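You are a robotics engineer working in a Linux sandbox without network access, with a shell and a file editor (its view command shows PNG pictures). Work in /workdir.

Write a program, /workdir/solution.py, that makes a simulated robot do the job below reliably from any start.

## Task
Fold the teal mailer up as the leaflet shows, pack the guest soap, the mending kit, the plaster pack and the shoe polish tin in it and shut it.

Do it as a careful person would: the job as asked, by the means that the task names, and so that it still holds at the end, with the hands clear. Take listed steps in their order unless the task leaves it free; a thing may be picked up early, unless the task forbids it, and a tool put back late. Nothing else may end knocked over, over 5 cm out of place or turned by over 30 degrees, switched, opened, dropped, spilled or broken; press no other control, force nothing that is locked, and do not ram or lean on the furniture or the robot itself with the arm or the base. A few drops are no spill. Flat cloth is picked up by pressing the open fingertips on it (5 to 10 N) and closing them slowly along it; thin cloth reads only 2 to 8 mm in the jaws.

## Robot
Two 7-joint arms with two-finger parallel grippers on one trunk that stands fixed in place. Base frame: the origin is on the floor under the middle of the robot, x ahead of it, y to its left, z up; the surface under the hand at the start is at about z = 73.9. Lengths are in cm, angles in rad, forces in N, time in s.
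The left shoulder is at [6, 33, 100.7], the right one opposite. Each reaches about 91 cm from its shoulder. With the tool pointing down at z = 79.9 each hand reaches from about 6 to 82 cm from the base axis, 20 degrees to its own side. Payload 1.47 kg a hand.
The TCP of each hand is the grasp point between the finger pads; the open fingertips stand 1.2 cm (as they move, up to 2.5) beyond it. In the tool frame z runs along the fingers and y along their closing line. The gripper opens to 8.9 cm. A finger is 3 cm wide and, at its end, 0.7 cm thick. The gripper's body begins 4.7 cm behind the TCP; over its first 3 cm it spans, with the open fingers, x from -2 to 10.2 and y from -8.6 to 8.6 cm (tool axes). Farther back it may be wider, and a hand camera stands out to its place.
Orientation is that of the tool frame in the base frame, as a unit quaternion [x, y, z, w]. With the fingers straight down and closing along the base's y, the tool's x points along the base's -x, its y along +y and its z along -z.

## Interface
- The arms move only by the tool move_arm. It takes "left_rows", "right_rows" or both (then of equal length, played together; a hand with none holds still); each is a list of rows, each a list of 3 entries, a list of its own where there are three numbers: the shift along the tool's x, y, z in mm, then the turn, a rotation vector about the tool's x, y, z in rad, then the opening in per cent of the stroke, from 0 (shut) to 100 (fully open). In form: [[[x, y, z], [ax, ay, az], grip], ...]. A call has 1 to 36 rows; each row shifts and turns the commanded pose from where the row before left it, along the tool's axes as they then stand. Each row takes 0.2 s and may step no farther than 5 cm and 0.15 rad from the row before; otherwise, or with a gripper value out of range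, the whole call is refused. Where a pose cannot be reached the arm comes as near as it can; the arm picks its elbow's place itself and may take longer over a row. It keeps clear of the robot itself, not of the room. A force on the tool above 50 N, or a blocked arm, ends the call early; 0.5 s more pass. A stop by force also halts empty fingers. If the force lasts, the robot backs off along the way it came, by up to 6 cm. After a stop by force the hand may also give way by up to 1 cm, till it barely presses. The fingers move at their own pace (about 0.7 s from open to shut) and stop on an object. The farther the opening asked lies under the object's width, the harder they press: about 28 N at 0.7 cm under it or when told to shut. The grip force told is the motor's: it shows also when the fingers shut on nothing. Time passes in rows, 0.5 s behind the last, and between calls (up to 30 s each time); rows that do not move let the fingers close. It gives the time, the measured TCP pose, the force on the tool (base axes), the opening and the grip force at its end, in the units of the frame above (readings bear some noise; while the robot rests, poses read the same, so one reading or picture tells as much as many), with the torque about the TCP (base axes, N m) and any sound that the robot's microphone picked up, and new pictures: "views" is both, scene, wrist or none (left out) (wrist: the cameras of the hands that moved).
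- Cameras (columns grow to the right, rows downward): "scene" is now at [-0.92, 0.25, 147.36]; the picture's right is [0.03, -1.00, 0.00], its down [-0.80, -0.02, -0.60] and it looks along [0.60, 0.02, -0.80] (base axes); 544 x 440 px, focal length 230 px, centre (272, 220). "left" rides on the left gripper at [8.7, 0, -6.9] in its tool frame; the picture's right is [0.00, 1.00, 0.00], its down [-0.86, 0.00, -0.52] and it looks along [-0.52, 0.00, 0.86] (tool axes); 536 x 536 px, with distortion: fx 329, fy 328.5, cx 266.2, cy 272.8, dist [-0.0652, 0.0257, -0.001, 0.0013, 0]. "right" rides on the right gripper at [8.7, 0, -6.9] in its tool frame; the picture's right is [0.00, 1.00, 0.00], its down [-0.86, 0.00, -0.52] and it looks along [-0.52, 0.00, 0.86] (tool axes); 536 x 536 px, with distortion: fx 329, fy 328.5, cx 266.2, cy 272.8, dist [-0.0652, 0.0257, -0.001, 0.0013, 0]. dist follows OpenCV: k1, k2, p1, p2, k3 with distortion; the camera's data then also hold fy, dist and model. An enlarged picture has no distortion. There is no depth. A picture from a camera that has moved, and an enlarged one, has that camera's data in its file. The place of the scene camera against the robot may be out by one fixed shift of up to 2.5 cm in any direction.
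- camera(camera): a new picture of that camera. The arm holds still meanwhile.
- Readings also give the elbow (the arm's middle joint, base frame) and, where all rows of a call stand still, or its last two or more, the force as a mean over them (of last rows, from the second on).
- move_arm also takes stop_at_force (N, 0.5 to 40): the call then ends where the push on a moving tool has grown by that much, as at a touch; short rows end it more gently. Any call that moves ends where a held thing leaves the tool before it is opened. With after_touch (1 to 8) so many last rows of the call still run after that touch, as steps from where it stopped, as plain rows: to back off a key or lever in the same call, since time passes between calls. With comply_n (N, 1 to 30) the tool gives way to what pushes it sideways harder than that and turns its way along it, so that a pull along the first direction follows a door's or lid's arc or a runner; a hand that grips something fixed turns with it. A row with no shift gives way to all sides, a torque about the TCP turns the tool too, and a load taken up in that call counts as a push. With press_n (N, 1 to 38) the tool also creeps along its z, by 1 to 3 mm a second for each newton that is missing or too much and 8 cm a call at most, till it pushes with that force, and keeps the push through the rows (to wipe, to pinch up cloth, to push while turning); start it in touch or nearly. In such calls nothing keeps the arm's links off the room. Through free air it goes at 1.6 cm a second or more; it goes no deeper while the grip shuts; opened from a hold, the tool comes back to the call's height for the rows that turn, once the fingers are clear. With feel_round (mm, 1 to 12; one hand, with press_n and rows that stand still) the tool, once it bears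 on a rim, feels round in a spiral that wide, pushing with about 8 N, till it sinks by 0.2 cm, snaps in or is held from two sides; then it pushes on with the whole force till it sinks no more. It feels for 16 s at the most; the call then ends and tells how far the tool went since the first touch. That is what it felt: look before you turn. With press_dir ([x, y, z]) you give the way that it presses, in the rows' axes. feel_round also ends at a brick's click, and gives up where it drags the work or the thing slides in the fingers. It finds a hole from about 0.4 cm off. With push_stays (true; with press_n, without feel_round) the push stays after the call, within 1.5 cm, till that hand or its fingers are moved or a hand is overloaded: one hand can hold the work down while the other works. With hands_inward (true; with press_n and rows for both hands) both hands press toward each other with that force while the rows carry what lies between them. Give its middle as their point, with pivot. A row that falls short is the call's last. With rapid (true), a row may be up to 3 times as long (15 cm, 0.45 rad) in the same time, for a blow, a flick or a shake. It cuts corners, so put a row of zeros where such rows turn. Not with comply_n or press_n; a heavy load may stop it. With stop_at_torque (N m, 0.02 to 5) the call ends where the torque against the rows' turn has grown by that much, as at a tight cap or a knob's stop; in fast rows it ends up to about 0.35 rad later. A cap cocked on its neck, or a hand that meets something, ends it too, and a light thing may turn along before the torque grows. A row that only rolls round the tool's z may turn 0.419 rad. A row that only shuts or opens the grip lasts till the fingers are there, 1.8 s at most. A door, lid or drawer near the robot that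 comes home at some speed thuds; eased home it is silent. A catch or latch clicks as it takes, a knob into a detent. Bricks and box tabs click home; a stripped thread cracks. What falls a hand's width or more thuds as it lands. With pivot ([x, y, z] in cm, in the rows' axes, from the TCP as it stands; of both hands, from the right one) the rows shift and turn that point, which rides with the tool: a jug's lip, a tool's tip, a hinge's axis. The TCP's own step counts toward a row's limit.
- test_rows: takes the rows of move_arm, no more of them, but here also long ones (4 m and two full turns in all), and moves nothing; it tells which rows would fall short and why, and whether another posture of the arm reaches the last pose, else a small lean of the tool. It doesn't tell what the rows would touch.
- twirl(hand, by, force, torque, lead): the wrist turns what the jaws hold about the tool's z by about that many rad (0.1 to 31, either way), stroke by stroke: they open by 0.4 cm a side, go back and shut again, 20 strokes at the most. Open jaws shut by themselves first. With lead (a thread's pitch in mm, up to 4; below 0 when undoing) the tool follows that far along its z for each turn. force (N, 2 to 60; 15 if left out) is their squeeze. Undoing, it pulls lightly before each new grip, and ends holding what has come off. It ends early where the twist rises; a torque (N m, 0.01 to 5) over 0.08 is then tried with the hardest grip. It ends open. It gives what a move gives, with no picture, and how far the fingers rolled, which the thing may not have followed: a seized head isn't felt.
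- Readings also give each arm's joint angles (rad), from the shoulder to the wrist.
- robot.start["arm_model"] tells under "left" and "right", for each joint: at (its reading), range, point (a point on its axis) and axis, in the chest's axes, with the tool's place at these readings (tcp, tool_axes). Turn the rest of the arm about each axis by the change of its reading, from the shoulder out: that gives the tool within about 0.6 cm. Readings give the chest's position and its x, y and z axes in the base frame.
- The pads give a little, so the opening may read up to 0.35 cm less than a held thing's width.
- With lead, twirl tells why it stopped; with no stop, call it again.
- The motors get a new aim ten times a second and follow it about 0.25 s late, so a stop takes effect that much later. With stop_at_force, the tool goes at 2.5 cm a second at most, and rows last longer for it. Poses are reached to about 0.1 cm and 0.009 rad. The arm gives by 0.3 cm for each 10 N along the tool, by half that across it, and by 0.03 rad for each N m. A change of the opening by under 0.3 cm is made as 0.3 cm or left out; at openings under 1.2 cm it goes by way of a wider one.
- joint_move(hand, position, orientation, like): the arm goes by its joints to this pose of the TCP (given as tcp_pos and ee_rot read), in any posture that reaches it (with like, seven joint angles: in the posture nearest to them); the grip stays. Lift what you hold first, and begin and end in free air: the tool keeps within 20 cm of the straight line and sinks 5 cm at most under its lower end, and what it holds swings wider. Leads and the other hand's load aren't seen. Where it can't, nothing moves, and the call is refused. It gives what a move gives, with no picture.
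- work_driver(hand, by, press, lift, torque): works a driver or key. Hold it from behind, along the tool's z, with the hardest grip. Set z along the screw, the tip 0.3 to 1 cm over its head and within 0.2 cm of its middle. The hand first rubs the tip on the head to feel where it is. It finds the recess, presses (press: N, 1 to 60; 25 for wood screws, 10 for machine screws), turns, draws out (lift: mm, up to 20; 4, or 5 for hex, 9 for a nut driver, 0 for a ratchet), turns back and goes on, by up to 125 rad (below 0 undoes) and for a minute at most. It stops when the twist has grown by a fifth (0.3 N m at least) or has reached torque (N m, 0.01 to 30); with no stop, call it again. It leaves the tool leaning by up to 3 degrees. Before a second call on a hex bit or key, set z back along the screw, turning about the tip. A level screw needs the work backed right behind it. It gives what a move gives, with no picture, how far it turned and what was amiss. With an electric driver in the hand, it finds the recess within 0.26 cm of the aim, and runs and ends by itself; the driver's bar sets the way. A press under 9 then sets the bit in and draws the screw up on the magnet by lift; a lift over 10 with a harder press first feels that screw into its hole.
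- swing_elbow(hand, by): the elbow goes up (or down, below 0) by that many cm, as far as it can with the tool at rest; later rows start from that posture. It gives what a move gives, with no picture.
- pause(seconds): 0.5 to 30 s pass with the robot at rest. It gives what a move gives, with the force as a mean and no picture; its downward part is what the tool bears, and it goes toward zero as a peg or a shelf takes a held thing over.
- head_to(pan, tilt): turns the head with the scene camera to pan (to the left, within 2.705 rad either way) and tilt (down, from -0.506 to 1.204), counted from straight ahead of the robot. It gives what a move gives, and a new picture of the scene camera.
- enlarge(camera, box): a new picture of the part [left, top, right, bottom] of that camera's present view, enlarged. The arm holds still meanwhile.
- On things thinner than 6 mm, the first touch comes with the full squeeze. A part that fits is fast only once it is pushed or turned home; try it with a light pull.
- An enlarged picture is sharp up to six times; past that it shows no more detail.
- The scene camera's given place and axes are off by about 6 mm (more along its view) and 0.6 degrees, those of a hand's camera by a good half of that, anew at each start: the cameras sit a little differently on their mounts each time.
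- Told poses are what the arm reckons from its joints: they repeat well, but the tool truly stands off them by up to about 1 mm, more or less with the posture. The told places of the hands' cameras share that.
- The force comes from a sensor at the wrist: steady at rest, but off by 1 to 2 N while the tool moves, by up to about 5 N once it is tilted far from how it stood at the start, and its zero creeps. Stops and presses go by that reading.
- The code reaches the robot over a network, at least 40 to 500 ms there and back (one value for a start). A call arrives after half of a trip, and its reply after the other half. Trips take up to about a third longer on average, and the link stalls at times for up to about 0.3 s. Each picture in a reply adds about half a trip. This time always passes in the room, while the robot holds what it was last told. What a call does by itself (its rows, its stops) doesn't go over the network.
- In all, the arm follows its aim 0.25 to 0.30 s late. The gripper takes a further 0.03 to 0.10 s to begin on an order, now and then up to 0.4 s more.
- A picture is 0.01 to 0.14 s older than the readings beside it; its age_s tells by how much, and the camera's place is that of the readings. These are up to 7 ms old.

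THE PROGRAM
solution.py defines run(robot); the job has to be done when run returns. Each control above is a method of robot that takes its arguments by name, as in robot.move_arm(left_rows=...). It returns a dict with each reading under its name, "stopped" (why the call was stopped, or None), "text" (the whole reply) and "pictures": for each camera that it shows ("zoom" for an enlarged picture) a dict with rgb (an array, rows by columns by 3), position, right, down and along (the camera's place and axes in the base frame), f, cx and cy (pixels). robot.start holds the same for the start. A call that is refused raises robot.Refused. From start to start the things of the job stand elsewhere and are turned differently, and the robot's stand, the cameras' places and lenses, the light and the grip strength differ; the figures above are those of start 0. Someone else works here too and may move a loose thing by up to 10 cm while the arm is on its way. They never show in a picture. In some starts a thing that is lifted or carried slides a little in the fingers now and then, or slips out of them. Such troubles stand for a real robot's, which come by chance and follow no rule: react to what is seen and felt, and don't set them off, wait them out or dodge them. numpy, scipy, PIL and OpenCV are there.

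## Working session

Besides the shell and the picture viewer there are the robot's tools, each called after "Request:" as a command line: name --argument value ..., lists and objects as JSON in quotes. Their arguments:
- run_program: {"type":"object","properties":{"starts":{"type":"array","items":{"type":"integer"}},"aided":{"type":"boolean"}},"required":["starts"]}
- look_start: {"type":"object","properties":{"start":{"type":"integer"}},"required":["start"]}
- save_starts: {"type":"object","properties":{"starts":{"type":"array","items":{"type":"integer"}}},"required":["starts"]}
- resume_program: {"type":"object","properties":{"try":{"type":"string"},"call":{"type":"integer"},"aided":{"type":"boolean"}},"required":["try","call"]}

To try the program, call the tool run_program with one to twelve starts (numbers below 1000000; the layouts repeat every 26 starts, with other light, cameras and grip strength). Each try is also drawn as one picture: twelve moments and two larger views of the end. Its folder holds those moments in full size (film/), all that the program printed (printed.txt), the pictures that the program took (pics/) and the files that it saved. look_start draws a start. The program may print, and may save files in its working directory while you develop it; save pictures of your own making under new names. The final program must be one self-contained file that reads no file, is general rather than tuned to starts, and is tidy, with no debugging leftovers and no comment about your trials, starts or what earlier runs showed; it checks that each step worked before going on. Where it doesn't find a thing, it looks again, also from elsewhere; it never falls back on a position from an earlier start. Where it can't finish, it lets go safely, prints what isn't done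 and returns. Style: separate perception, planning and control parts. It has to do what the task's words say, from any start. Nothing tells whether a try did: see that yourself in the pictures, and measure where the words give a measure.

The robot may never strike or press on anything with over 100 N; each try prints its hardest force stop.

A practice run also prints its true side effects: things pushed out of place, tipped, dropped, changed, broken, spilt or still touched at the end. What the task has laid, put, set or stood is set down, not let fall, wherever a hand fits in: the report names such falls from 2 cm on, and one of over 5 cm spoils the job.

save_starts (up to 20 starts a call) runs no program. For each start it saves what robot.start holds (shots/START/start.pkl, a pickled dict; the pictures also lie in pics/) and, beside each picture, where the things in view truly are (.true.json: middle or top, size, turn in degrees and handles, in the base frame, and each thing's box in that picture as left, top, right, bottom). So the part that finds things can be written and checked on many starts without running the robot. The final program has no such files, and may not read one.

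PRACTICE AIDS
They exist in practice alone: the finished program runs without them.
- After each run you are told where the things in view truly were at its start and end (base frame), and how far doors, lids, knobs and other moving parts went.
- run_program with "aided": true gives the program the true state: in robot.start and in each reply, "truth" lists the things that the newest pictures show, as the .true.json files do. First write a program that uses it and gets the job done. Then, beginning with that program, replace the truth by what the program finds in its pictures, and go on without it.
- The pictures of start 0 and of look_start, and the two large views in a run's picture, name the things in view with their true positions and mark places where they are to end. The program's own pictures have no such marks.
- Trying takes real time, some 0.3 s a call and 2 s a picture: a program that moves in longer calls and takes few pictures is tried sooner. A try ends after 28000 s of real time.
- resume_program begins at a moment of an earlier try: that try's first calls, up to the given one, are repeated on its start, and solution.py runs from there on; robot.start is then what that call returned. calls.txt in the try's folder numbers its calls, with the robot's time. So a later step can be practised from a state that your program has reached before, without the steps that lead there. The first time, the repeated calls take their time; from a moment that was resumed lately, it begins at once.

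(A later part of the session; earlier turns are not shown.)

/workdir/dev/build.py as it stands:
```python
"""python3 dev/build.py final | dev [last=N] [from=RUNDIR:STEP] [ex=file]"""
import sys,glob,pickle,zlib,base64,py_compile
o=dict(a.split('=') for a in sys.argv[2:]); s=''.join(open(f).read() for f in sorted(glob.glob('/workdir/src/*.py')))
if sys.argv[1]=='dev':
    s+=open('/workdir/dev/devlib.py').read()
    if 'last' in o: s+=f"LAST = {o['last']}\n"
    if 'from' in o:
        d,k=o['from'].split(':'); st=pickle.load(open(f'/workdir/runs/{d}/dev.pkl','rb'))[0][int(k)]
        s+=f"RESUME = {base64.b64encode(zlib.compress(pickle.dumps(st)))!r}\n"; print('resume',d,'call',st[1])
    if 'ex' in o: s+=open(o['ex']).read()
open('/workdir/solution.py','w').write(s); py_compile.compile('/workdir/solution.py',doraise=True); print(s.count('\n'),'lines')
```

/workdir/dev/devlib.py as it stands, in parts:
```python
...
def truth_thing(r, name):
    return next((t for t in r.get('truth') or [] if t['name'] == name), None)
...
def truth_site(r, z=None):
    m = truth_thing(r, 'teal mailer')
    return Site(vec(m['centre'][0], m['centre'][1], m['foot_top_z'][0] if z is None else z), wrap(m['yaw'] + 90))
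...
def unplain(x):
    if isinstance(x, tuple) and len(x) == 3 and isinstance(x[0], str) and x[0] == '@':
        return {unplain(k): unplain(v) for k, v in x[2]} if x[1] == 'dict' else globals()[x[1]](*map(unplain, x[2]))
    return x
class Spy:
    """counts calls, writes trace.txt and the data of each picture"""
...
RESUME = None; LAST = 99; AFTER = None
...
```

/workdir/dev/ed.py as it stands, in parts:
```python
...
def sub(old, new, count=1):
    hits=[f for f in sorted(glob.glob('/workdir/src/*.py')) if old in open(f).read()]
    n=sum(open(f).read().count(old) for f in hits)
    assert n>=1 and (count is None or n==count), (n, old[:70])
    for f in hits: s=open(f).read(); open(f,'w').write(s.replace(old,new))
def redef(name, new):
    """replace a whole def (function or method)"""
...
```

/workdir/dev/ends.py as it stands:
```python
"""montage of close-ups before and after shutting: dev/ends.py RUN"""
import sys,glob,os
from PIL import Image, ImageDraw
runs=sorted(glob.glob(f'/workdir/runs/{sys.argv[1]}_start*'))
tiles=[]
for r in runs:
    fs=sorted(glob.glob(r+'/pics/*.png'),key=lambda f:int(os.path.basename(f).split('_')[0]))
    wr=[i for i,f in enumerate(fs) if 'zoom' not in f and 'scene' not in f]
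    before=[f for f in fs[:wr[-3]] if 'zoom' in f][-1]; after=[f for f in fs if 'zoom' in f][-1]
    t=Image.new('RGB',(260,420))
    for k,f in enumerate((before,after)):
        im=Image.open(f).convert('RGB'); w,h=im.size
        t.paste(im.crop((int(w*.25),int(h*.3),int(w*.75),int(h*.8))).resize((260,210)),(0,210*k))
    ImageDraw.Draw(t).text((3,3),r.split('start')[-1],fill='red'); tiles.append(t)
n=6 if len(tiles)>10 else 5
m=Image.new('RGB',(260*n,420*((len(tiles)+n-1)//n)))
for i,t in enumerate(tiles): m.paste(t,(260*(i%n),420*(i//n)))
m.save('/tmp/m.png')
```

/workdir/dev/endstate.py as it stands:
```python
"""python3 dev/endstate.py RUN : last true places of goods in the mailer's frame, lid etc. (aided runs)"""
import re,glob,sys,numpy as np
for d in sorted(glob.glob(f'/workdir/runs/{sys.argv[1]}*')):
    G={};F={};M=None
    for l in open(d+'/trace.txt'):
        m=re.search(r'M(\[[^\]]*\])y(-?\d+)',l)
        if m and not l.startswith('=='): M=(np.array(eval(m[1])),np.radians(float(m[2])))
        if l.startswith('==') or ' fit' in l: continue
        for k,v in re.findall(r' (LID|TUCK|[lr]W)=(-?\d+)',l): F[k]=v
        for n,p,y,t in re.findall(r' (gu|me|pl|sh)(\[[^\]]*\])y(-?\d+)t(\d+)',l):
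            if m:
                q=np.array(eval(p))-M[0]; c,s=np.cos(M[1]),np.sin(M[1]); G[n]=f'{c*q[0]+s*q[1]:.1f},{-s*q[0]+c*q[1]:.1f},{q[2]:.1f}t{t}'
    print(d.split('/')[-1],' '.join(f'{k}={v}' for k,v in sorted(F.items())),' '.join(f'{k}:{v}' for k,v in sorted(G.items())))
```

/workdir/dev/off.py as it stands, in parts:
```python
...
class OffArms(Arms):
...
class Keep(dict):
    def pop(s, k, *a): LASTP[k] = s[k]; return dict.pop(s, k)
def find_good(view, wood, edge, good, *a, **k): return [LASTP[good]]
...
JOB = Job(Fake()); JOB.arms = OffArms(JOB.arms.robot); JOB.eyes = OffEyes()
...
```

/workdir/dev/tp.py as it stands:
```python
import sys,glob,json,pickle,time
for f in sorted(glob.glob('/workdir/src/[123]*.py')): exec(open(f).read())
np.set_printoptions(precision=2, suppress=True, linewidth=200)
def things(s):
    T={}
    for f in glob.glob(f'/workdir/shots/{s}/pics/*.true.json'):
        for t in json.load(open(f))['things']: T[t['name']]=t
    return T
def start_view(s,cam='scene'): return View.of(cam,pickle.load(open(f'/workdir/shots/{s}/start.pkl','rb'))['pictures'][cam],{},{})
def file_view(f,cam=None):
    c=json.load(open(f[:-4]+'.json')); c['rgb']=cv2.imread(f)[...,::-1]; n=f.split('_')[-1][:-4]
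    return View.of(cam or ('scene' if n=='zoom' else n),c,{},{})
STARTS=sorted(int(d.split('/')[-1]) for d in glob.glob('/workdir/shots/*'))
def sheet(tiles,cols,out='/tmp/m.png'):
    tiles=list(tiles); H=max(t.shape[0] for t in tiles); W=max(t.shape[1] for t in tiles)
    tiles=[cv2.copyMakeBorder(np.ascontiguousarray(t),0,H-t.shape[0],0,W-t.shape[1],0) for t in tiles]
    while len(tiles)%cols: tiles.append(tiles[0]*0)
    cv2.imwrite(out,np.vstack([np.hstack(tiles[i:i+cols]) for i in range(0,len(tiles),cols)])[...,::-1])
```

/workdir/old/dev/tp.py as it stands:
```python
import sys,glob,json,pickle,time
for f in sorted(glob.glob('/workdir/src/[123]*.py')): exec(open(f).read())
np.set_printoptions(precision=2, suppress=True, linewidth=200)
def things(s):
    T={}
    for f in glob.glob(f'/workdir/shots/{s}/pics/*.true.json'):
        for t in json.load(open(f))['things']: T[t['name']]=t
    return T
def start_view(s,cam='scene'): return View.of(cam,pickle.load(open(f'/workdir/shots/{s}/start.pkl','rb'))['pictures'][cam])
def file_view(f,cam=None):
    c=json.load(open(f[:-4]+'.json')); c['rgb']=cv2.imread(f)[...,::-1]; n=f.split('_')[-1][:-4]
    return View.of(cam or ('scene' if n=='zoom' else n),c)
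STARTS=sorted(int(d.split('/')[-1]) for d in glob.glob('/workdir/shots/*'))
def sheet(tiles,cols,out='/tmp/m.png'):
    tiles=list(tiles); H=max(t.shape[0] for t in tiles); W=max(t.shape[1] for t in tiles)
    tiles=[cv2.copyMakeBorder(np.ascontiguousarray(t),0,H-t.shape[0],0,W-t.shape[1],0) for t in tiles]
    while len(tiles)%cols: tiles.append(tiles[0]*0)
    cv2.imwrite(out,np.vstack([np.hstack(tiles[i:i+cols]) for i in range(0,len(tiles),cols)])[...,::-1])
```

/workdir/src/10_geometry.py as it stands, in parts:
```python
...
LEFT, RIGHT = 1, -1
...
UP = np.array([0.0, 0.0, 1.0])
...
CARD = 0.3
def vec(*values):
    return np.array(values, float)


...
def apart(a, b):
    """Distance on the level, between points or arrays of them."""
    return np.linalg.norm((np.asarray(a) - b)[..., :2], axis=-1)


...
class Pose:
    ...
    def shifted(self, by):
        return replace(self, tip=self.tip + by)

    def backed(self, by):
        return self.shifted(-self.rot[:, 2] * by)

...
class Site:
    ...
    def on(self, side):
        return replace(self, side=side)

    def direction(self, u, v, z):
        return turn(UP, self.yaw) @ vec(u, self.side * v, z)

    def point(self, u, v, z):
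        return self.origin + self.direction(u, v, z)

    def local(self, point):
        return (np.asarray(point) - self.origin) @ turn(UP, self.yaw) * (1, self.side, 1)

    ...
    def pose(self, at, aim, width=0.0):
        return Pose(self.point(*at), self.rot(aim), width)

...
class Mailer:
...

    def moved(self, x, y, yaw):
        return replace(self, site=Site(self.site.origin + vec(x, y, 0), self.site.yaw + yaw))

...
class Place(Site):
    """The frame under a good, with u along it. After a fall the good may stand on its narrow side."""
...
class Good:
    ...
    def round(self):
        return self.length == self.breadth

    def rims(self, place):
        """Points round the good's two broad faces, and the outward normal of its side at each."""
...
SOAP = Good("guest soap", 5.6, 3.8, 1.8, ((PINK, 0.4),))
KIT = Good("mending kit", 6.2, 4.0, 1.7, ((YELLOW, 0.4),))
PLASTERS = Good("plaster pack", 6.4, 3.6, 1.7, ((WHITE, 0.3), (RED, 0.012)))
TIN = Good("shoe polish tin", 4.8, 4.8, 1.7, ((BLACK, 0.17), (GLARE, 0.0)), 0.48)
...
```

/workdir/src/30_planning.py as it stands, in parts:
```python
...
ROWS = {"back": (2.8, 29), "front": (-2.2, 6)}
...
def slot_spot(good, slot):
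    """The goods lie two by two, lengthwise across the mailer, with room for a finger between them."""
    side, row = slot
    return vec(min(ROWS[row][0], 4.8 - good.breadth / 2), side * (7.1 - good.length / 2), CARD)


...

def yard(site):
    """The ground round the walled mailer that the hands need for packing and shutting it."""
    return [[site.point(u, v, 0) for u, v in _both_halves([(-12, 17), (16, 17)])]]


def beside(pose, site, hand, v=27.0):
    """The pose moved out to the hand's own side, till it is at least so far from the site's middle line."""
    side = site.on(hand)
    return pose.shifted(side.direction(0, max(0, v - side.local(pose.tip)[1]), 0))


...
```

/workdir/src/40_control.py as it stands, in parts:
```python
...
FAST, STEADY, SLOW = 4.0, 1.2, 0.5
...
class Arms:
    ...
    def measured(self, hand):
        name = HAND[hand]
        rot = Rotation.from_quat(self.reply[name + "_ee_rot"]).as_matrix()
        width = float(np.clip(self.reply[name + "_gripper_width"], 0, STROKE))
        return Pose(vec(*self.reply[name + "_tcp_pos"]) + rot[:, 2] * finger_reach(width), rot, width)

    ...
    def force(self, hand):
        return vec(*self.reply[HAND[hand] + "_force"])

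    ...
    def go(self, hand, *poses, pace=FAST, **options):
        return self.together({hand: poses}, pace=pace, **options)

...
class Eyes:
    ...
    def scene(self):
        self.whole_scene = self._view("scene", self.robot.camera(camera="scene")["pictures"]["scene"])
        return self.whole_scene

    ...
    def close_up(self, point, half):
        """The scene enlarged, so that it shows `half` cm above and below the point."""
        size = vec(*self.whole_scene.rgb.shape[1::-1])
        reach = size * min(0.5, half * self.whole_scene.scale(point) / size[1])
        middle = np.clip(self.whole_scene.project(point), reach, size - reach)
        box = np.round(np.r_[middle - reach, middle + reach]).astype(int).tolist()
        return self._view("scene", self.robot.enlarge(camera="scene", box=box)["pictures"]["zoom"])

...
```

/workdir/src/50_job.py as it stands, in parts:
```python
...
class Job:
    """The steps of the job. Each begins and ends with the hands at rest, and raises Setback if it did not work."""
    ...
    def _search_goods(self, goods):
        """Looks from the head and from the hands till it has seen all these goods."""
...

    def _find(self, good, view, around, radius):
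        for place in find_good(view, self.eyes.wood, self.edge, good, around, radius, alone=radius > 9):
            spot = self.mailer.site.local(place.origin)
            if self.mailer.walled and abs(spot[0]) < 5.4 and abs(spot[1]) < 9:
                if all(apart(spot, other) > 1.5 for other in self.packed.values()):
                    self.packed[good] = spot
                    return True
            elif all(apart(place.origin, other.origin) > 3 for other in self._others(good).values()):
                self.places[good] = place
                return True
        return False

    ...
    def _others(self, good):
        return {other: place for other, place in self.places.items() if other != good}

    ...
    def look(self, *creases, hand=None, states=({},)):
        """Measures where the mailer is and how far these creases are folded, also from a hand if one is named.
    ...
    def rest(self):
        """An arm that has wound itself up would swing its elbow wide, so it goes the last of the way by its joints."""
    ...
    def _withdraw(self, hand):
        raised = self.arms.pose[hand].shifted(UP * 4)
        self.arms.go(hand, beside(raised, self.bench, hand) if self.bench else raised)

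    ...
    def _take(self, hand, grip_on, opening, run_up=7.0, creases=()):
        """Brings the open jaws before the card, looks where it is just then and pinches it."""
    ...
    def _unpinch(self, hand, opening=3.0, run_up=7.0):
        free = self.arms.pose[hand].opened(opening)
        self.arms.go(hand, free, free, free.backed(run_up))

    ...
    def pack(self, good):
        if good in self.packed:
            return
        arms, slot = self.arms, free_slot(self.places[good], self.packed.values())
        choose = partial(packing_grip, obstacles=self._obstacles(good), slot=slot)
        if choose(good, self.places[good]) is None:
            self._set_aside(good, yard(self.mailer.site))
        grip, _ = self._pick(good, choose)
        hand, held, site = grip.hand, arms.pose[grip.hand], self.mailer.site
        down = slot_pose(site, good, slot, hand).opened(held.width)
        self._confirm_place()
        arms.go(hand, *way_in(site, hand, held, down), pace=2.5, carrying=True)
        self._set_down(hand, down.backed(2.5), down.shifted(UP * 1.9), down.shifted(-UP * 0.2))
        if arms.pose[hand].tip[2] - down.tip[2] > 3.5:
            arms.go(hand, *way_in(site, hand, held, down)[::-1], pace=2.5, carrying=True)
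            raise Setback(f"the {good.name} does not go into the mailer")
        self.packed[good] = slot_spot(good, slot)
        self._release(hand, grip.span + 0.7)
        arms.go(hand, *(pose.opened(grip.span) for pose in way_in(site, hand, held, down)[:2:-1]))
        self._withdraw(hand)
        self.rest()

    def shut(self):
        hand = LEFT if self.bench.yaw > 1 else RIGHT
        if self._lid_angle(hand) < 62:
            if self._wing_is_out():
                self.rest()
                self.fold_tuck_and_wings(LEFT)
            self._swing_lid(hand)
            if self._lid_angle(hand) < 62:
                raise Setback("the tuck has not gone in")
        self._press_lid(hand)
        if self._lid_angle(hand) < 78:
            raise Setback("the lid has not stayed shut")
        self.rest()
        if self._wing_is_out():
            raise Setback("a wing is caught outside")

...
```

View /tmp/m.png

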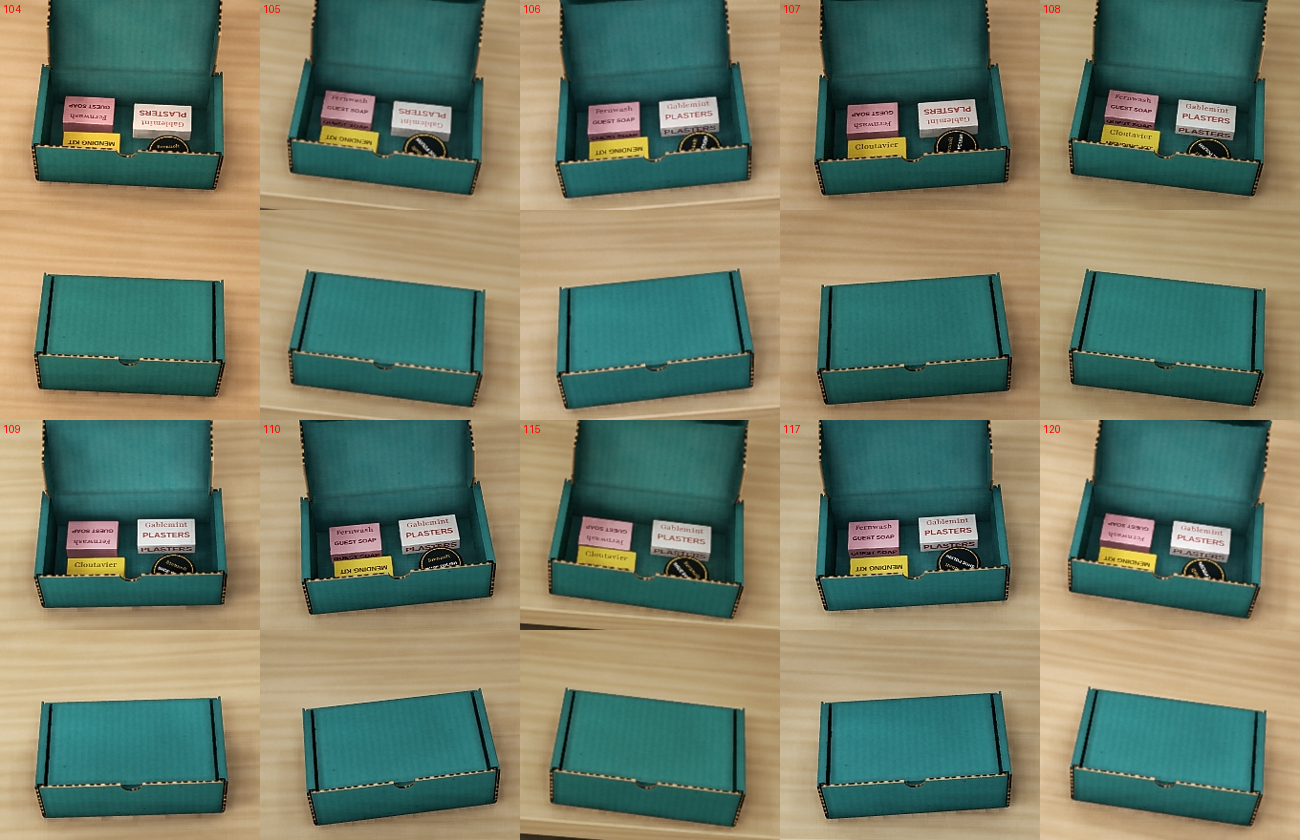

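```bash
cd /workdir; cat ex/drag.py; cat dev/landing.py | head -30; ls runs | tail -30; cat runs/053*/printed.txt | head -30; python3 dev/endstate.py 050
```

```text
def run(robot):
    global SPY
    SPY = spy = Spy(robot); job = spy.job = Job(spy)
    first, spy.n, st = _pickle.loads(_zlib.decompress(_b64.b64decode(RESUME))); st = unplain(st)
    vars(job).update(st['job']); vars(job.eyes).update(st['eyes']); job.eyes.scene(); arms = job.arms
    print('packed', {g.name: s for g, s in job.packed.items()})
    def where(t):
        site = truth_site(spy.last); k = truth_thing(spy.last, KIT.name); p = site.local(vec(*k['centre']))
        print(t, site.origin, site.yaw, p, k['yaw'], arms.force(LEFT), site.local(arms.measured(LEFT).tip)); return site, p
    for i, (n, d, lean) in enumerate(((5, (0.6, -1.2), -8), (12, (0, -1.5), -8), (3, (0, -1.5), -8))):
        site, p = where('before')
        top = site.pose((p[0] + 1.0, p[1] - .5, 2.0), (lean, 0, -180))
        arms.go(LEFT, *([site.pose((-3, 27, 10), (-8, 0, -180))] if not i else []), top.backed(7), top.backed(1))
        arms.go(LEFT, top.shifted(-UP * .6), pace=.1, stop_at_force=4)
        arms.go(LEFT, arms.pose[LEFT].shifted(-UP * .03 * n), pace=.1); where('touch')
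        arms.go(LEFT, arms.pose[LEFT].shifted(site.direction(*d, 0)), pace=.15); where('dragged')
        arms.go(LEFT, arms.pose[LEFT].backed(7))
"""python3 dev/landing.py RUN : where each good is at set-down and after release, in the mailer's frame"""
import re,glob,sys,numpy as np
for d in sorted(glob.glob(f'/workdir/runs/{sys.argv[1]}*')):
    out={}
    for l in open(d+'/trace.txt'):
        w=l.split(); m=re.search(r'M(\[[^\]]*\])y(-?\d+)',l)
        if l.startswith('==') or not m or w[1] not in ('s9','s10','s11','s12'): continue
        M=(np.array(eval(m[1])),np.radians(float(m[2]))); n={'s9':'gu','s10':'me','s11':'pl','s12':'sh'}[w[1]]
        g=re.search(n+r'(\[[^\]]*\])y(-?\d+)t(\d+)',l)
        if g and w[3].split(':')[0] in ('_set_down','rest'):
            q=np.array(eval(g[1]))-M[0]; c,s=np.cos(M[1]),np.sin(M[1]); y=(float(g[2])-float(m[2]))%180-90
            out[n,w[3][:4]]=f'{c*q[0]+s*q[1]:.1f}'+(f'z{q[2]:.1f}t{g[3]}' if w[3][0]=='_' else f'y{y:.0f}' if n!='sh' else '')
    print(d.split('start')[-1],' | '.join(f"{n} {out.get((n,'_set'))}>{out.get((n,'rest'))}" for n in ('gu','me','pl','sh')))
049_start32
049_start37
049_start39
049_start61
050_start33
050_start34
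050_start36
050_start38
050_start40
051_start38
052_start33
053_start33
054_start41
054_start43
054_start44
054_start45
054_start47
054_start48
054_start49
054_start51
055_start104
055_start105
055_start106
055_start107
055_start108
055_start109
055_start110
055_start115
055_start117
055_start120
packed {'guest soap': array([2.8, 4.3, 0.3]), 'mending kit': array([-3.1,  5.4,  0.3])}
before [51.1  0.1 73.5] -2.0 [-2.8  5.2  1.1] 90.0 [ 0.  -0.1  0.3] [-2.  44.1 22.2]
touch [51.1  0.1 73.5] -2.0 [-2.8  5.2  1.1] 90.0 [-0.2  0.2  2.5] [-2.   4.6  2.2]
dragged [51.3 -0.2 73.5] -2.0 [-2.8  5.3  1.1] 90.0 [-0.8  1.4  3.3] [-1.6  3.8  2.2]
before [51.3 -0.2 73.5] -2.0 [-2.8  5.2  1.1] 90.0 [ 0.2 -0.5  0.3] [-2.6  3.8  8.9]
touch [51.3 -0.2 73.5] -2.0 [-2.8  5.2  1.1] 90.0 [-2.5  2.4  8.7] [-1.8  4.7  2.2]
dragged [51.5 -1.  73.5] -2.0 [-2.9  5.2  1.1] 90.0 [0.1 3.8 9.3] [-2.   4.1  2.2]
before [51.5 -1.  73.5] -2.0 [-2.9  5.2  1.1] 90.0 [0.3 0.  0.1] [-3.   4.   8.8]
touch [51.5 -1.  73.5] -2.0 [-2.9  5.2  1.1] 90.0 [-0.2  0.   2.3] [-1.9  4.7  2.2]
dragged [51.5 -1.4 73.5] -1.0 [-2.7  5.3  1.1] 90.0 [-0.2  1.8  4.1] [-1.8  3.8  2.2]
050_start33 LID=82 TUCK=96 lW=92 rW=91 gu:2.7,4.3,1.1t0 me:-2.8,5.3,1.0t0 pl:2.4,-3.9,1.0t0 sh:-2.0,-4.8,1.0t0
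050_start34 LID=92 TUCK=88 lW=91 rW=91 gu:2.8,4.7,1.1t0 me:-2.0,4.0,1.0t0 pl:2.9,-3.7,1.0t0 sh:-2.0,-4.5,1.0t0
050_start36 LID=82 TUCK=96 lW=92 rW=96 gu:-1.5,4.9,1.0t0 me:2.6,3.8,1.0t0 pl:2.8,-4.0,1.0t0 sh:-2.8,-6.3,1.0t0
050_start38 LID=92 TUCK=88 lW=92 rW=92 gu:2.6,4.6,1.1t0 me:-2.3,4.0,1.0t0 pl:2.7,-3.6,1.0t0 sh:-2.0,-4.4,1.0t0
050_start40 LID=8 TUCK=2 rW=7 gu:26.6,28.7,-1.4t0 me:9.2,43.7,-1.5t0 pl:-0.3,-36.5,-1.5t0 sh:14.8,-30.7,-1.5t0
```

```bash
cd /workdir && cat > ex/drag.py <<'E'
def run(robot):
    global SPY
    SPY = spy = Spy(robot); job = spy.job = Job(spy)
    first, spy.n, st = _pickle.loads(_zlib.decompress(_b64.b64decode(RESUME))); st = unplain(st)
    vars(job).update(st['job']); vars(job.eyes).update(st['eyes']); job.eyes.scene(); arms = job.arms
    print('packed', {g.name: s for g, s in job.packed.items()})
    def where(t):
        site = truth_site(spy.last); k = truth_thing(spy.last, KIT.name); p = site.local(vec(*k['centre']))
        print(t, site.origin, site.yaw, p, k['yaw'], arms.force(LEFT), site.local(arms.measured(LEFT).tip), arms.force(RIGHT)); return site, p
    job._take(RIGHT, front_grip, 4)
    for i, (n, d, lean) in enumerate(((6, (0.8, -0.6), -8), (14, (0.8, 0), -8), (3, (0, -1.0), -8))):
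        site, p = where('before')
        top = site.pose((p[0] + 0.6, p[1], 2.0), (lean, 12, -180))
        arms.go(LEFT, *([site.pose((-3, 27, 10), (-8, 0, -180))] if not i else []), top.backed(7), top.backed(1.3))
        arms.go(LEFT, top.shifted(-UP * .6), pace=.1, stop_at_force=4)
        arms.go(LEFT, arms.pose[LEFT].shifted(-UP * .03 * n), pace=.1); where('touch')
        arms.go(LEFT, arms.pose[LEFT].shifted(site.direction(*d, 0)), pace=.15); where('dragged'); job.eyes.close_up(site.origin, 20)
        arms.go(LEFT, arms.pose[LEFT].backed(7))
E
python3 dev/build.py dev from=050_start33:11 ex=ex/drag.py
```

```text
resume 050_start33 call 313
2061 lines
```

Request:
resume_program --try "050_start33" --call 313 --aided true

```text
start 33: the program ran to its end; ended at 716 s after 28 calls; force stops 0; side effects: guest mailer front is still touched; gp mending was dropped, not set down; mending kit was let fall 9 cm into its place; picture: runs/056_start33/film.png
truly, at the start (base frame, cm): teal mailer middle [50.7, -9.6, 73.6], turned -90.0 degrees; guest soap middle [47.6, 25.0, 74.4], turned 42.0 degrees; teal mailer inside top [51.1, -9.6, 73.8], turned -90.0 degrees; mending kit middle [58.0, 16.9, 74.3], turned 170.0 degrees; plaster pack middle [48.4, -39.7, 74.3], turned -169.0 degrees; shoe polish tin middle [61.1, -34.3, 74.3], turned 23.0 degrees; teal mailer right inner wall middle [50.6, -29.0, 73.6], turned to 0.0 degrees (shut 90.0, open 0.0); teal mailer right wall top middle [50.6, -25.6, 73.6], turned to 0.0 degrees (shut 90.0, open 0.0); teal mailer right back ear middle [58.9, -21.3, 73.6], turned to 0.0 degrees (shut 90.0, open 0.0); teal mailer right outer wall middle [50.6, -22.3, 73.6], turned to -0.0 degrees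 (shut 90.0, open 0.0); teal mailer right lid wing middle [67.4, -20.4, 73.6], turned to 0.0 degrees (shut 90.0, open 0.0); teal mailer left inner wall middle [50.7, 9.8, 73.6], turned to 0.0 degrees (shut 90.0, open 0.0); teal mailer left wall top middle [50.7, 6.4, 73.6], turned to 0.0 degrees (shut 90.0, open 0.0); teal mailer left front ear middle [42.4, 2.0, 73.6], turned to -0.0 degrees (shut 90.0, open 0.0); teal mailer left outer wall middle [50.7, 3.0, 73.6], turned to -0.0 degrees (shut 90.0, open 0.0); teal mailer right front ear middle [42.3, -21.2, 73.6], turned to -0.0 degrees (shut 90.0, open 0.0)
truly, at the end (base frame, cm): teal mailer middle [51.2, 0.0, 73.6], turned -92.0 degrees; guest soap middle [54.1, 4.1, 74.7], turned -93.0 degrees; teal mailer inside top [51.6, 0.0, 73.8], turned -92.0 degrees; mending kit middle [49.6, 4.0, 74.6], turned 90.0 degrees; plaster pack middle [48.4, -39.7, 74.3], turned -169.0 degrees; teal mailer right wall top middle [50.9, -9.2, 79.7], turned to 90.5 degrees (shut 90.0, open 0.0); teal mailer left wall top middle [51.6, 9.3, 79.7], turned to 92.0 degrees (shut 90.0, open 0.0); teal mailer front wall middle [45.8, 0.2, 76.7], turned to 89.9 degrees (shut 90.0, open 0.0); teal mailer right outer wall middle [50.9, -9.6, 76.7], turned to 89.5 degrees (shut 90.0, open 0.0); teal mailer left front ear middle [48.5, 9.4, 76.6], turned to 89.5 degrees (shut 90.0, open 0.0); teal mailer left inner wall middle [51.6, 8.9, 76.7], turned to 87.3 degrees (shut 90.0, open 0.0); teal mailer left outer wall middle [51.6, 9.6, 76.7], turned to 89.5 degrees (shut 90.0, open 0.0); teal mailer left back ear middle [54.6, 9.2, 76.6], turned to 89.5 degrees (shut 90.0, open 0.0); teal mailer lid middle [58.2, -0.2, 84.8], turned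 to -15.2 degrees (shut 90.0, open 0.0); teal mailer back wall middle [56.7, -0.2, 76.7], turned to 89.1 degrees (shut 90.0, open 0.0); teal mailer tuck flap middle [57.8, -0.2, 91.8], turned to 58.3 degrees (shut 90.0, open 0.0)
truly, parts that move: teal mailer right inner wall turns from 90 (shut) to 0 (open) degrees: 0 at the start, 0 to 88.9 on the way, 88.9 at the end; teal mailer right wall top turns from 90 (shut) to 0 (open) degrees: 0 at the start, 0 to 90.5 on the way, 90.5 at the end; teal mailer right back ear turns from 90 (shut) to 0 (open) degrees: 0 at the start, 0 to 0 on the way, 0 at the end; teal mailer right outer wall turns from 90 (shut) to 0 (open) degrees: -0 at the start, -0 to 89.5 on the way, 89.5 at the end; teal mailer right lid wing turns from 90 (shut) to 0 (open) degrees: 0 at the start, 0 to 90.7 on the way, 90.7 at the end; teal mailer left inner wall turns from 90 (shut) to 0 (open) degrees: 0 at the start, 0 to 87.3 on the way, 87.3 at the end; teal mailer left wall top turns from 90 (shut) to 0 (open) degrees: 0 at the start, 0 to 92 on the way, 92 at the end; teal mailer left front ear turns from 90 (shut) to 0 (open) degrees: -0 at the start, -0 to 89.5 on the way, 89.5 at the end
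packed {'guest soap': array([2.8, 4.3, 0.3]), 'mending kit': array([-3.1,  5.4,  0.3])}
before [51.2  0.1 73.5] -2.0 [-2.9  5.2  1.1] 90.0 [ 0.1  0.1 -0.1] [-2.1 44.  22.1] [-0.2  0.4 -0.1]
touch [51.2  0.1 73.5] -2.0 [-2.9  5.2  1.1] 90.0 [0.6 0.6 4. ] [-2.5  5.3  2.3] [ 0.2  0.6 -0.2]
dragged [51.2  0.  73.5] -2.0 [-2.3  4.8  1.1] 89.0 [-2.5  1.4  5.6] [-1.8  4.9  2.3] [ 0.9 -1.5 -0.4]
before [51.2  0.1 73.5] -2.0 [-2.4  4.8  1.1] 90.0 [ 0.  -0.2  0.5] [-2.6  6.2  8.9] [-0.4 -0.1 -0.1]
touch [51.2  0.  73.5] -2.0 [-2.3  4.9  1.1] 90.0 [-3.5  1.8  9.5] [-1.9  5.1  2.3] [1.2 0.4 0.2]
dragged [51.3  0.  73.5] -3.0 [-1.7  4.7  1.1] 89.0 [-4.9  0.5  8.3] [-1.4  5.   2.3] [ 2.5 -0.6 -0.3]
before [51.2  0.1 73.5] -2.0 [-1.8  4.7  1.1] 90.0 [0.2 0.2 0. ] [-2.   6.5  8.7] [-0.2  0.2  0.3]
touch [51.3  0.  73.5] -2.0 [-1.8  4.8  1.1] 90.0 [-0.7 -0.1  1.7] [-1.2  5.1  2.3] [ 0.8  0.3 -0.1]
dragged [51.3  0.  73.5] -2.0 [-1.7  3.8  1.1] 90.0 [-1.2  1.1  3.3] [-1.2  4.1  2.3] [ 0.9 -0.6  0. ]
```

```bash
cd /workdir; cat dev/slips.py; python3 dev/slips.py 2>&1 | cut -c1-220 | tail -30
```

```text
import re,glob,sys,numpy as np
for f in sorted(glob.glob(f'/workdir/runs/{sys.argv[1]}*/trace.txt')):
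    L=[l for l in open(f) if ' move ' in l or ' join ' in l]
    for a,l in zip(L,L[1:]):
        w=l.split()
        if 'left the tool' in l and w[3].split(':')[0] in ('pack','_set_aside','_set_down'):
            h=int('right hand' in l); t=lambda l:np.array(eval(re.findall(r'\[[^\]]*\]',l.split(' ## ')[1])[1+2*h]))
            print(f.split('/')[-2],w[1],w[3].split(':')[0],re.search(r'row \d+',l)[0],'dt',int(w[4][1:])-int(a.split()[4][1:]),'moved',(t(l)-t(a)).round(1),'at',t(l).round(0),w[5+h])
Traceback (most recent call last):
  File "/workdir/dev/slips.py", line 2, in <module>
    for f in sorted(glob.glob(f'/workdir/runs/{sys.argv[1]}*/trace.txt')):
                                               ~~~~~~~~^^^
IndexError: list index out of range
```

```bash
cd /workdir && python3 dev/slips.py 0 2>&1 | cut -c1-220 | tail -30; grep -n "left the tool\|Setback" runs/055_start117/calls.txt | head; head -3 runs/055_start117/calls.txt | cut -c1-200
```

```text
037_start5 s12 pack row 13 dt 3 moved [-14.6  18.5   9.6] at [ 44. -16.  87.] rF0,2,-1w4.37
038_start1 s11 pack row 25 dt 6 moved [-17.2  11.    7.3] at [ 50. -21.  84.] rF0,0,0w5.95
040_start9 s1 _set_aside row 11 dt 3 moved [ -2.8 -17.6   1.5] at [ 57. -26.  79.] rF0,0,2w4.97
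040_start9 s10 _set_aside row 6 dt 2 moved [-6.9 -4.9  0.9] at [ 75. -27.  78.] rF0,0,3w5.63
042_start0 s10 pack row 21 dt 5 moved [-17.4 -27.    8.7] at [49.  2. 85.] lF1,1,0w5.76
042_start0 s12 pack row 9 dt 3 moved [-12.6   4.6   3.2] at [ 52. -27.  80.] rF0,0,0w4.40
042_start5 s10 pack row 11 dt 3 moved [-12.8 -10.8   3.1] at [49. 28. 81.] lF-1,0,1w5.76
042_start5 s11 pack row 12 dt 4 moved [-0.1  2.9  2.8] at [ 47. -32.  80.] rF1,1,0w5.95
043_start13 s11 pack row 17 dt 4 moved [-7.  28.5  7.4] at [ 49. -20.  84.] rF0,0,0w6.00
045_start7 s9 pack row 20 dt 4 moved [-0.5 -6.7  3. ] at [48. 29. 79.] lF0,0,1w5.12
046_start14 s12 pack row 13 dt 3 moved [-15.5   7.9   6.6] at [ 51. -21.  84.] rF0,1,-1w4.41
047_start15 s1 _set_aside row 10 dt 4 moved [3.6 7.6 1. ] at [67. 29. 77.] lF0,0,0w5.73
047_start8 s10 pack row 12 dt 3 moved [-12.4 -16.2   3. ] at [52. 33. 80.] lF0,0,0w5.75
047_start9 s1 _set_aside row 4 dt 2 moved [-2.  -2.2  1.1] at [ 27. -56.  78.] rF0,-1,2w4.32
048_start30 s1 _set_aside row 6 dt 2 moved [ 5.  -4.8  1. ] at [ 63. -26.  78.] rF0,0,0w4.41
049_start25 s12 pack row 8 dt 2 moved [-9.8  0.4  2.9] at [ 57. -26.  80.] rF1,0,0w4.36
049_start32 s12 pack row 9 dt 3 moved [-5.7 11.1  3.9] at [ 48. -25.  81.] rF0,1,0w4.22
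050_start38 s1 _set_aside row 7 dt 2 moved [0.1 8.8 1. ] at [51. 36. 79.] lF0,0,0w3.24
050_start38 s11 pack row 22 dt 6 moved [-11.3   5.1   2.8] at [ 63. -38.  80.] rF-1,0,0w5.92
054_start43 s1 _set_aside row 6 dt 2 moved [ 3.7 -6.3  1. ] at [ 60. -35.  77.] rF0,0,0w5.92
054_start43 s1 _set_aside row 9 dt 2 moved [ -1.6 -11.3   2.6] at [ 69. -24.  79.] rF0,0,0w4.35
1 0.8 s move_arm
2 3.9 s joint_move
3 7.7 s joint_move
```

```bash
cd /workdir && cat dev/off.py | cut -c1-260; cat dev/ed.py; grep -n "^def \|^class \|    def " dev/kin.py | cut -c1-160
```

```text
"""offline IK/clearance of the real Job: python3 dev/off.py EDGE_X EDGE_YAW [first last] ; env START=n uses that start's things"""
import sys, glob, inspect, json, os
exec(open('/workdir/dev/tp.py').read())
for f in sorted(glob.glob('/workdir/src/[4-6]*.py')) + ['/workdir/dev/kin.py']: exec(compile(open(f).read(), f, 'exec'))
ARGS = [float(a) for a in sys.argv[1:]]
_rec = {}
def _wrap(name):
    old = getattr(Site, name)
    def new(self, panel, spot, folds, *a, **k):
        p = old(self, panel, spot, folds, *a, **k); _rec[id(p)] = (p, dict(folds), panel, self, name); return p
    setattr(Site, name, new)
_wrap('against'); _wrap('pinching')
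_sr, _lp, _lq, _op = side_roll, lid_push, lid_press, Pose.opened
def side_roll(m, h, roll, *a): p = _sr(m, h, roll, *a); _rec[id(p)] = (p, {**m.folds, **side_folds(h, 90, roll)}, ('inner', h), m.site, 'pinching'); return p
def lid_push(s, h, l, t, *a): p = _lp(s, h, l, t, *a); _rec[id(p)] = (p, {**JOB.mailer.folds, 'lid': l, 'tuck': t}, 'tuck', s, 'against'); return p
def lid_press(s, h, l, *a): p = _lq(s, h, l, *a); _rec[id(p)] = (p, {**JOB.mailer.folds, 'lid': min(l, 90), 'tuck': 100}, 'lid', s, 'against'); return p
_wp = wing_push
def wing_push(m, h, o, a, *g): p = _wp(m, h, o, a, *g); _rec[id(p)] = (p, {**m.folds, ('wing', h): a}, ('wing', h), m.site, 'against'); return p
class OffArms(Arms):
    f = {}; touch = {h: None for h in HAND}; known = None
    def press(s, *a): pass
    def holds(s, *a): return True
    heard = property(lambda s: 'click, click', lambda s, v: None)
    def measured(s, h):
        p = super().measured(h); return _op(p, .8) if inspect.stack(0)[1].function == '_fold_wing' else p
    def together(s, paths, pace=FAST, **o):
        worst = {}; fr = [f for f in inspect.stack(0) if '50_job' in f.filename]
        if JOB.mailer is not s.known: s.known = JOB.mailer; s.f, s._site = dict(s.known.folds), s.known.site
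        for i in range(max(map(len, paths.values()))):
            goal = {h: [p[min(i, len(p) - 1)]] for h, p in paths.items()}; f0, s0 = dict(s.f), s._site; was = dict(s.touch)
            for h, (p,) in goal.items():
                if id(p) in _rec and (len(paths) == 1 or h == next(iter(paths))): _, s.f, pan, st, kind = _rec[id(p)]; s._site = st.on(LEFT)
                s.touch[h] = _rec[id(p)][2:5:2] if id(p) in _rec else None
            steps = s._steps(goal, 1.5)
            for k, step in enumerate(steps):
                a = (k + 1) / len(steps); f = {n: f0.get(n, 0) * (1 - a) + s.f.get(n, 0) * a for n in {*f0, *s.f}}
                st = Site(s0.origin * (1 - a) + s._site.origin * a, s0.yaw * (1 - a) + s._site.yaw * a)
                for h in HAND:
                    p = step.get(h, s.pose[h]); ts = [t for t in (s.touch[h], was[h]) if t]
                    if apart(p.tip, st.origin) > 36 or fr[0].function == '_slide_blank': continue
                    for d, part, n in card_clear(st, p, f):
                        if d > 0.4: break
                        if part in ('tip', 'finger') and (d > 0.1 or n not in ('floor', 'table') and not (os.environ.get('TIPS') and h in paths and pace == FAST)): continue
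                        if part == 'link' and (h not in paths or d > .2): continue
                        if n == 'table' and JOB.edge.local(p.tip)[0] < 0: continue
                        if any(n == t[0] and (part == 'tip' or t[1] == 'pinching' and part in ('finger', 'link')) for t in ts): continue
                        key = HAND[h][0] + '.' + part + '/' + nm(n)
                        if d < worst.get(key, (9,))[0]: worst[key] = (d, i)
            Arms.together(s, goal, pace=max(pace, 2))
        if fr[0].function == '_slide_blank': JOB.mailer = Mailer(fr[0].frame.f_locals['course'][-1], {})
        rep = s.robot.report(); w = ' '.join(f"{k}:{d:.1f}@{i}" for k, (d, i) in sorted(worst.items(), key=lambda x: (x[0].split('/')[0][2:] in ('tip', 'finger'), x[1]))[:4])
        if rep or w: print(' ', fr[0].function[:12], fr[0].lineno, rep, w)
        return 'stop_at_force' in o and fr[0].function in ('_set_down', '_press_lid')
class OffEyes:
    wood = None
    def __getattr__(s, n): return lambda *a, **k: None
LASTP = {}
class Keep(dict):
    def pop(s, k, *a): LASTP[k] = s[k]; return dict.pop(s, k)
def find_good(view, wood, edge, good, *a, **k): return [LASTP[good]]
def flap_angle(*a): return 90
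JOB = Job(Fake()); JOB.arms = OffArms(JOB.arms.robot); JOB.eyes = OffEyes()
for n in dir(Job):
    if n in ('look', '_wing_is_out') or n.startswith('_confirm') or n.startswith('_measure'): setattr(JOB, n, lambda *a, **k: None)
JOB._touch_down = lambda h, p: (JOB.arms.go(h, p), UP * 0)[1]
_pl = JOB._press_lid; JOB._press_lid = lambda h: (_pl(h), JOB._note({'lid': 90, 'tuck': 90}))
JOB.edge = Site(vec(ARGS[0], 0, 74), ARGS[1]); JOB.bench = work_bench(JOB.edge); JOB.mailer = Mailer(brink(JOB.edge, JOB.bench), {})
T = things(int(os.environ.get('START', 0))); JOB.places = Keep({g: Place(vec(*T[g.name]['centre'][:2], 74), T[g.name]['yaw']) for g in GOODS})
if 'START' in os.environ: JOB.mailer = Mailer(Site(vec(*T['teal mailer']['centre'][:2], 74), wrap(T['teal mailer']['yaw'] + 90)), {})
_p = Plan(JOB.mailer.site.point(4, 0, 0), 80, .5); _l = JOB.edge.local(_p.points()) - (0, JOB.edge.local(_p.middle)[1], 0)
JOB.room = Room(_p, np.minimum(62 - abs(_l[..., 1]), 46 - _l[..., 0])); print('bench', JOB.bench.origin, JOB.bench.yaw)
first, last = (int(ARGS[2]), int(ARGS[3])) if len(ARGS) > 2 else (1, 99)
JOB.rest(); _tg = OffArms.together
for i, (name, step, *_) in enumerate(steps_of(JOB)):
    if i == 0 or i > last: continue
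    if i < first:
        OffArms.together = lambda s, *a, **k: 'stop_at_force' in k and inspect.stack(0)[2].function == '_set_down'
        if 1 < i < 9: step()
        continue
    OffArms.together = _tg; print(i, name, f'{JOB.arms.robot.time:.0f}s'); step()
print(f'{JOB.arms.robot.time:.0f}s')
import glob
def sub(old, new, count=1):
    hits=[f for f in sorted(glob.glob('/workdir/src/*.py')) if old in open(f).read()]
    n=sum(open(f).read().count(old) for f in hits)
    assert n>=1 and (count is None or n==count), (n, old[:70])
    for f in hits: s=open(f).read(); open(f,'w').write(s.replace(old,new))
def redef(name, new):
    """replace a whole def (function or method)"""
    import re
    for f in sorted(glob.glob('/workdir/src/*.py')):
        s=open(f).read(); m=re.search(r'^( *)def '+name+r'\(',s,re.M)
        if not m: continue
        e=re.compile(r'\n+(?= {0,%d}\S)|\n*\Z'%len(m[1])).search(s,m.end())
        open(f,'w').write(s[:m.start()]+new.strip('\n')+s[e.start():] if new else s[:m.start()]+s[e.end():]); return
    raise KeyError(name)
8:def fk(hand, q):
15:def ik(hand, q, tcp, rot, iters=12):
35:def boxpts(x,y,z,d=0.6):
38:def tube(a,b,r,d=0.8):
45:def hand_parts(w):
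58:def world_parts(pose): return {k:v@pose.rot.T+pose.tcp for k,v in hand_parts(pose.width).items()}
59:def poly_dist(P2,poly):
64:def card_clear(site,pose,folds,skip=()):
74:def arm_pts(P): return np.vstack([tube(P[3],P[4],4.5,2),tube(P[4],P[6]+unit(P[4]-P[6])*5,4.5,2)])
75:def hands_clear(a,b,Pa=None,Pb=None):
83:class Fake:
85:    def __init__(s):
88:    def reset(s): s.stat={h:dict(err=0,stretch=0,lim=9,j=0,jump=0,j6=9) for h in HAND}; s.hh=(99,'','')
89:    def pose(s,h): p,R,w=s.t[h]; return Pose(p+R[:,2]*finger_reach(w),R,w)
90:    def move_arm(s,left_rows=None,right_rows=None,**kw):
107:    def joint_move(s,hand,position,orientation,like):
111:    def swing_elbow(s,hand,by):
118:    def report(s):
122:def nm(n): return n if isinstance(n,str) else n[0]+('L' if n[1]>0 else 'R')
123:def clear_str(site,pose,folds,skip=(),under=1.0):
```

```bash
cd /workdir && python3 - <<'E'
exec(open('dev/ed.py').read())
redef('_find','''
    def _find(self, good, view, around, radius):
        for place in find_good(view, self.eyes.wood, self.edge, good, around, radius, alone=radius > 9):
            spot = self.mailer.site.local(place.origin)
            if (all(apart(spot, other) > 1.5 for other in self.packed.values())
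                    and all(apart(place.origin, other.origin) > 3 for other in self._others(good).values())):
                self.places[good] = place
                return True
        return False
''')
sub('''        if good in self.packed:
            return
        arms, slot = self.arms''','''        if good not in self.packed:
            (self._shift_inside if self.mailer.encloses(self.places[good].origin) else self._carry_in)(good)

    def _carry_in(self, good):
        arms, slot = self.arms''')
sub('''    def shut(self):
''','''    def _shift_inside(self, good):
        """A good that has fallen into the mailer may lie where the tuck, a wing or another good has to go."""
        for _ in range(3):
            way = way_to_slot(self.mailer.site, good, self.places[good], self.packed.values())
            if np.linalg.norm(way) < 0.45:
                break
            self._drag(self.mailer.site.local(self.places.pop(good).origin), way)
            self.look()
            self._search_goods([good])
        self.packed[good] = self.mailer.site.local(self.places.pop(good).origin)

    def _drag(self, spot, way):
        """The fingertips draw a good over the mailer's floor while the other hand holds the front wall."""
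        arms, hand = self.arms, LEFT if spot[1] > 0 else RIGHT
        self._take(-hand, front_grip, 4)
        start, end = drag_poses(self.mailer.site, hand, spot, way)
        arms.go(hand, beside(start.backed(8), self.mailer.site, hand), start.backed(8), start.backed(4))
        if arms.go(hand, start.backed(-0.8), pace=0.15, stop_at_force=4):
            sunk = UP * (arms.pose[hand].tip[2] - start.tip[2] - 0.15)
            arms.go(hand, start.shifted(sunk), end.shifted(sunk), pace=0.15, stop_at_force=15)
        arms.go(hand, arms.pose[hand].backed(7), pace=STEADY)
        self._withdraw(hand)
        self._unpinch(-hand)
        self.rest()

    def shut(self):
''')
sub('''    def moved(self, x, y, yaw):
''','''    def encloses(self, point):
        return self.walled and np.all(np.abs(self.site.local(point)[:2]) < (5.4, 9.0))

    def moved(self, x, y, yaw):
''')
sub('''def yard(site):
''','''def way_to_slot(site, good, place, taken):
    """The shift that takes a good in the mailer off the walls, and to a slot on its side if one is free."""
    spot, rim = site.local(place.origin), site.local(np.vstack(good.rims(place)[0]))[:, :2]
    slots = (slot_spot(good, (np.sign(spot[1]), row)) for row in ROWS)
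    free = [slot for slot in slots if all(apart(slot, other) > 3 for other in taken)]
    way = min(free, default=spot, key=partial(apart, spot)) - spot
    return vec(*np.clip(way[:2], (-4.6, -7.3) - rim.min(axis=0), (5.0, 7.3) - rim.max(axis=0)), 0)


def drag_poses(site, hand, spot, way):
    """Shut fingertips on a good in the mailer before and after it goes this way, as far from the walls as may be."""
    first = vec(spot[0] - 0.3 * (spot + way)[0], np.clip(hand * spot[1], 2.5, 5.0), 2.3)
    return [site.on(hand).pose(tip, (np.interp(tip[0], (-2, 2), (-6, -35)), 10, -180))
            for tip in (first, first + way * (1, hand, 1))]


def yard(site):
''')
sub('''        if good not in self.packed:
            (self._shift_inside if self.mailer.encloses(self.places[good].origin) else self._carry_in)(good)
''','''        if good in self.packed:
            return
        if self.mailer.encloses(self.places[good].origin):
            self._shift_inside(good)
        else:
            self._carry_in(good)
''')
E
cat > dev/t_drag.py <<'E'
import sys
sys.argv=['x',sys.argv[1],sys.argv[2],'9','8']
exec(open('/workdir/dev/off.py').read())
OffArms.together=_tg
for g,u,v,yaw in ((KIT,-3.1,5.4,90),(TIN,-2.8,-6.4,0),(SOAP,3.2,6,90),(PLASTERS,.6,-5.5,70),(TIN,-2.8,-1,0),(SOAP,0,2,20)):
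    s=JOB.mailer.site; p=Place(s.point(u,v,CARD),s.yaw+yaw); w=way_to_slot(s,g,p,[])
    print(g.name,u,v,w.round(1)); JOB._drag(s.local(p.origin),w)
E
python3 dev/t_drag.py 38 0 2>&1 | cut -c1-200
```

```text
bench [52.  0. 74.] 0.0
8s
mending kit -3.1 5.4 [ 0.9 -1.4  0. ]
  _drag 605 l[ J7:0.01 JUMP1.3] hh2.8:link/conn 
  _drag 606 hh2.8:body/conn l.conn/wingL:-0.1@0 l.link/topL:0.0@0 l.link/innerL:0.0@0 l.link/outerL:0.1@0
  _drag 609 hh2.7:link/conn l.conn/wingL:-0.1@0
shoe polish tin -2.8 -6.4 [0.6 1.7 0. ]
  _drag 605 r[ J7:0.01 JUMP1.4] hh2.8:conn/link 
  _drag 606 hh2.8:conn/body r.conn/wingR:-0.1@0 r.link/topR:0.0@0 r.link/innerR:0.0@0 r.link/outerR:0.1@0
  _drag 609 hh2.7:conn/link r.conn/wingR:-0.1@0
guest soap 3.2 6 [-0.4 -1.7  0. ]
  _drag 605 l[ J7:0.04 SING-0.31] hh3.0:body/conn 
  _drag 606 l[ SING-0.33] hh3.0:body/conn l.link/outerL:-0.1@0 l.body/front earL:-0.1@0 l.link/innerL:-0.1@0 l.body/topL:-0.1@0
  _drag 609 l[ SING-0.31] hh3.0:link/conn l.link/innerL:-0.1@0 l.link/topL:-0.1@0 l.body/outerL:-0.1@0 l.body/topL:-0.0@0
  _withdraw 198 l[ J7:0.00 SING-0.27] 
  rest 190 l[ SING-0.10] 
plaster pack 0.6 -5.5 [1.7 1.8 0. ]
  _drag 605 r[ J7:0.02 SING0.15 JUMP0.5] hh2.9:conn/link 
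  _drag 606 r[ SING0.04] hh2.9:conn/body r.conn/wingR:-0.1@0 r.link/outerR:-0.1@0 r.link/topR:-0.1@0 r.link/innerR:-0.0@0
  _drag 609 r[ SING0.07] hh2.8:conn/link r.conn/wingR:0.1@0
  _withdraw 198 r[ J7:0.06 SING0.18] 
shoe polish tin -2.8 -1 [ 0.6 -3.7  0. ]
  _drag 605 r[ J7:0.01 JUMP1.4] hh0.3:conn/link 
  _drag 606 hh0.4:conn/body 
  _drag 609 hh0.3:conn/link 
guest soap 0 2 [-1.4  2.3  0. ]
  _drag 605 l[ J7:0.01 SING0.06] hh0.5:link/conn 
  _drag 606 l[ SING-0.02] hh0.5:body/conn l.body/front:-0.1@0 l.body/topL:0.3@0 l.body/innerL:0.3@0
  _drag 609 l[ SING0.00] hh0.4:link/conn 
  _withdraw 198 l[ SING0.10] 
```

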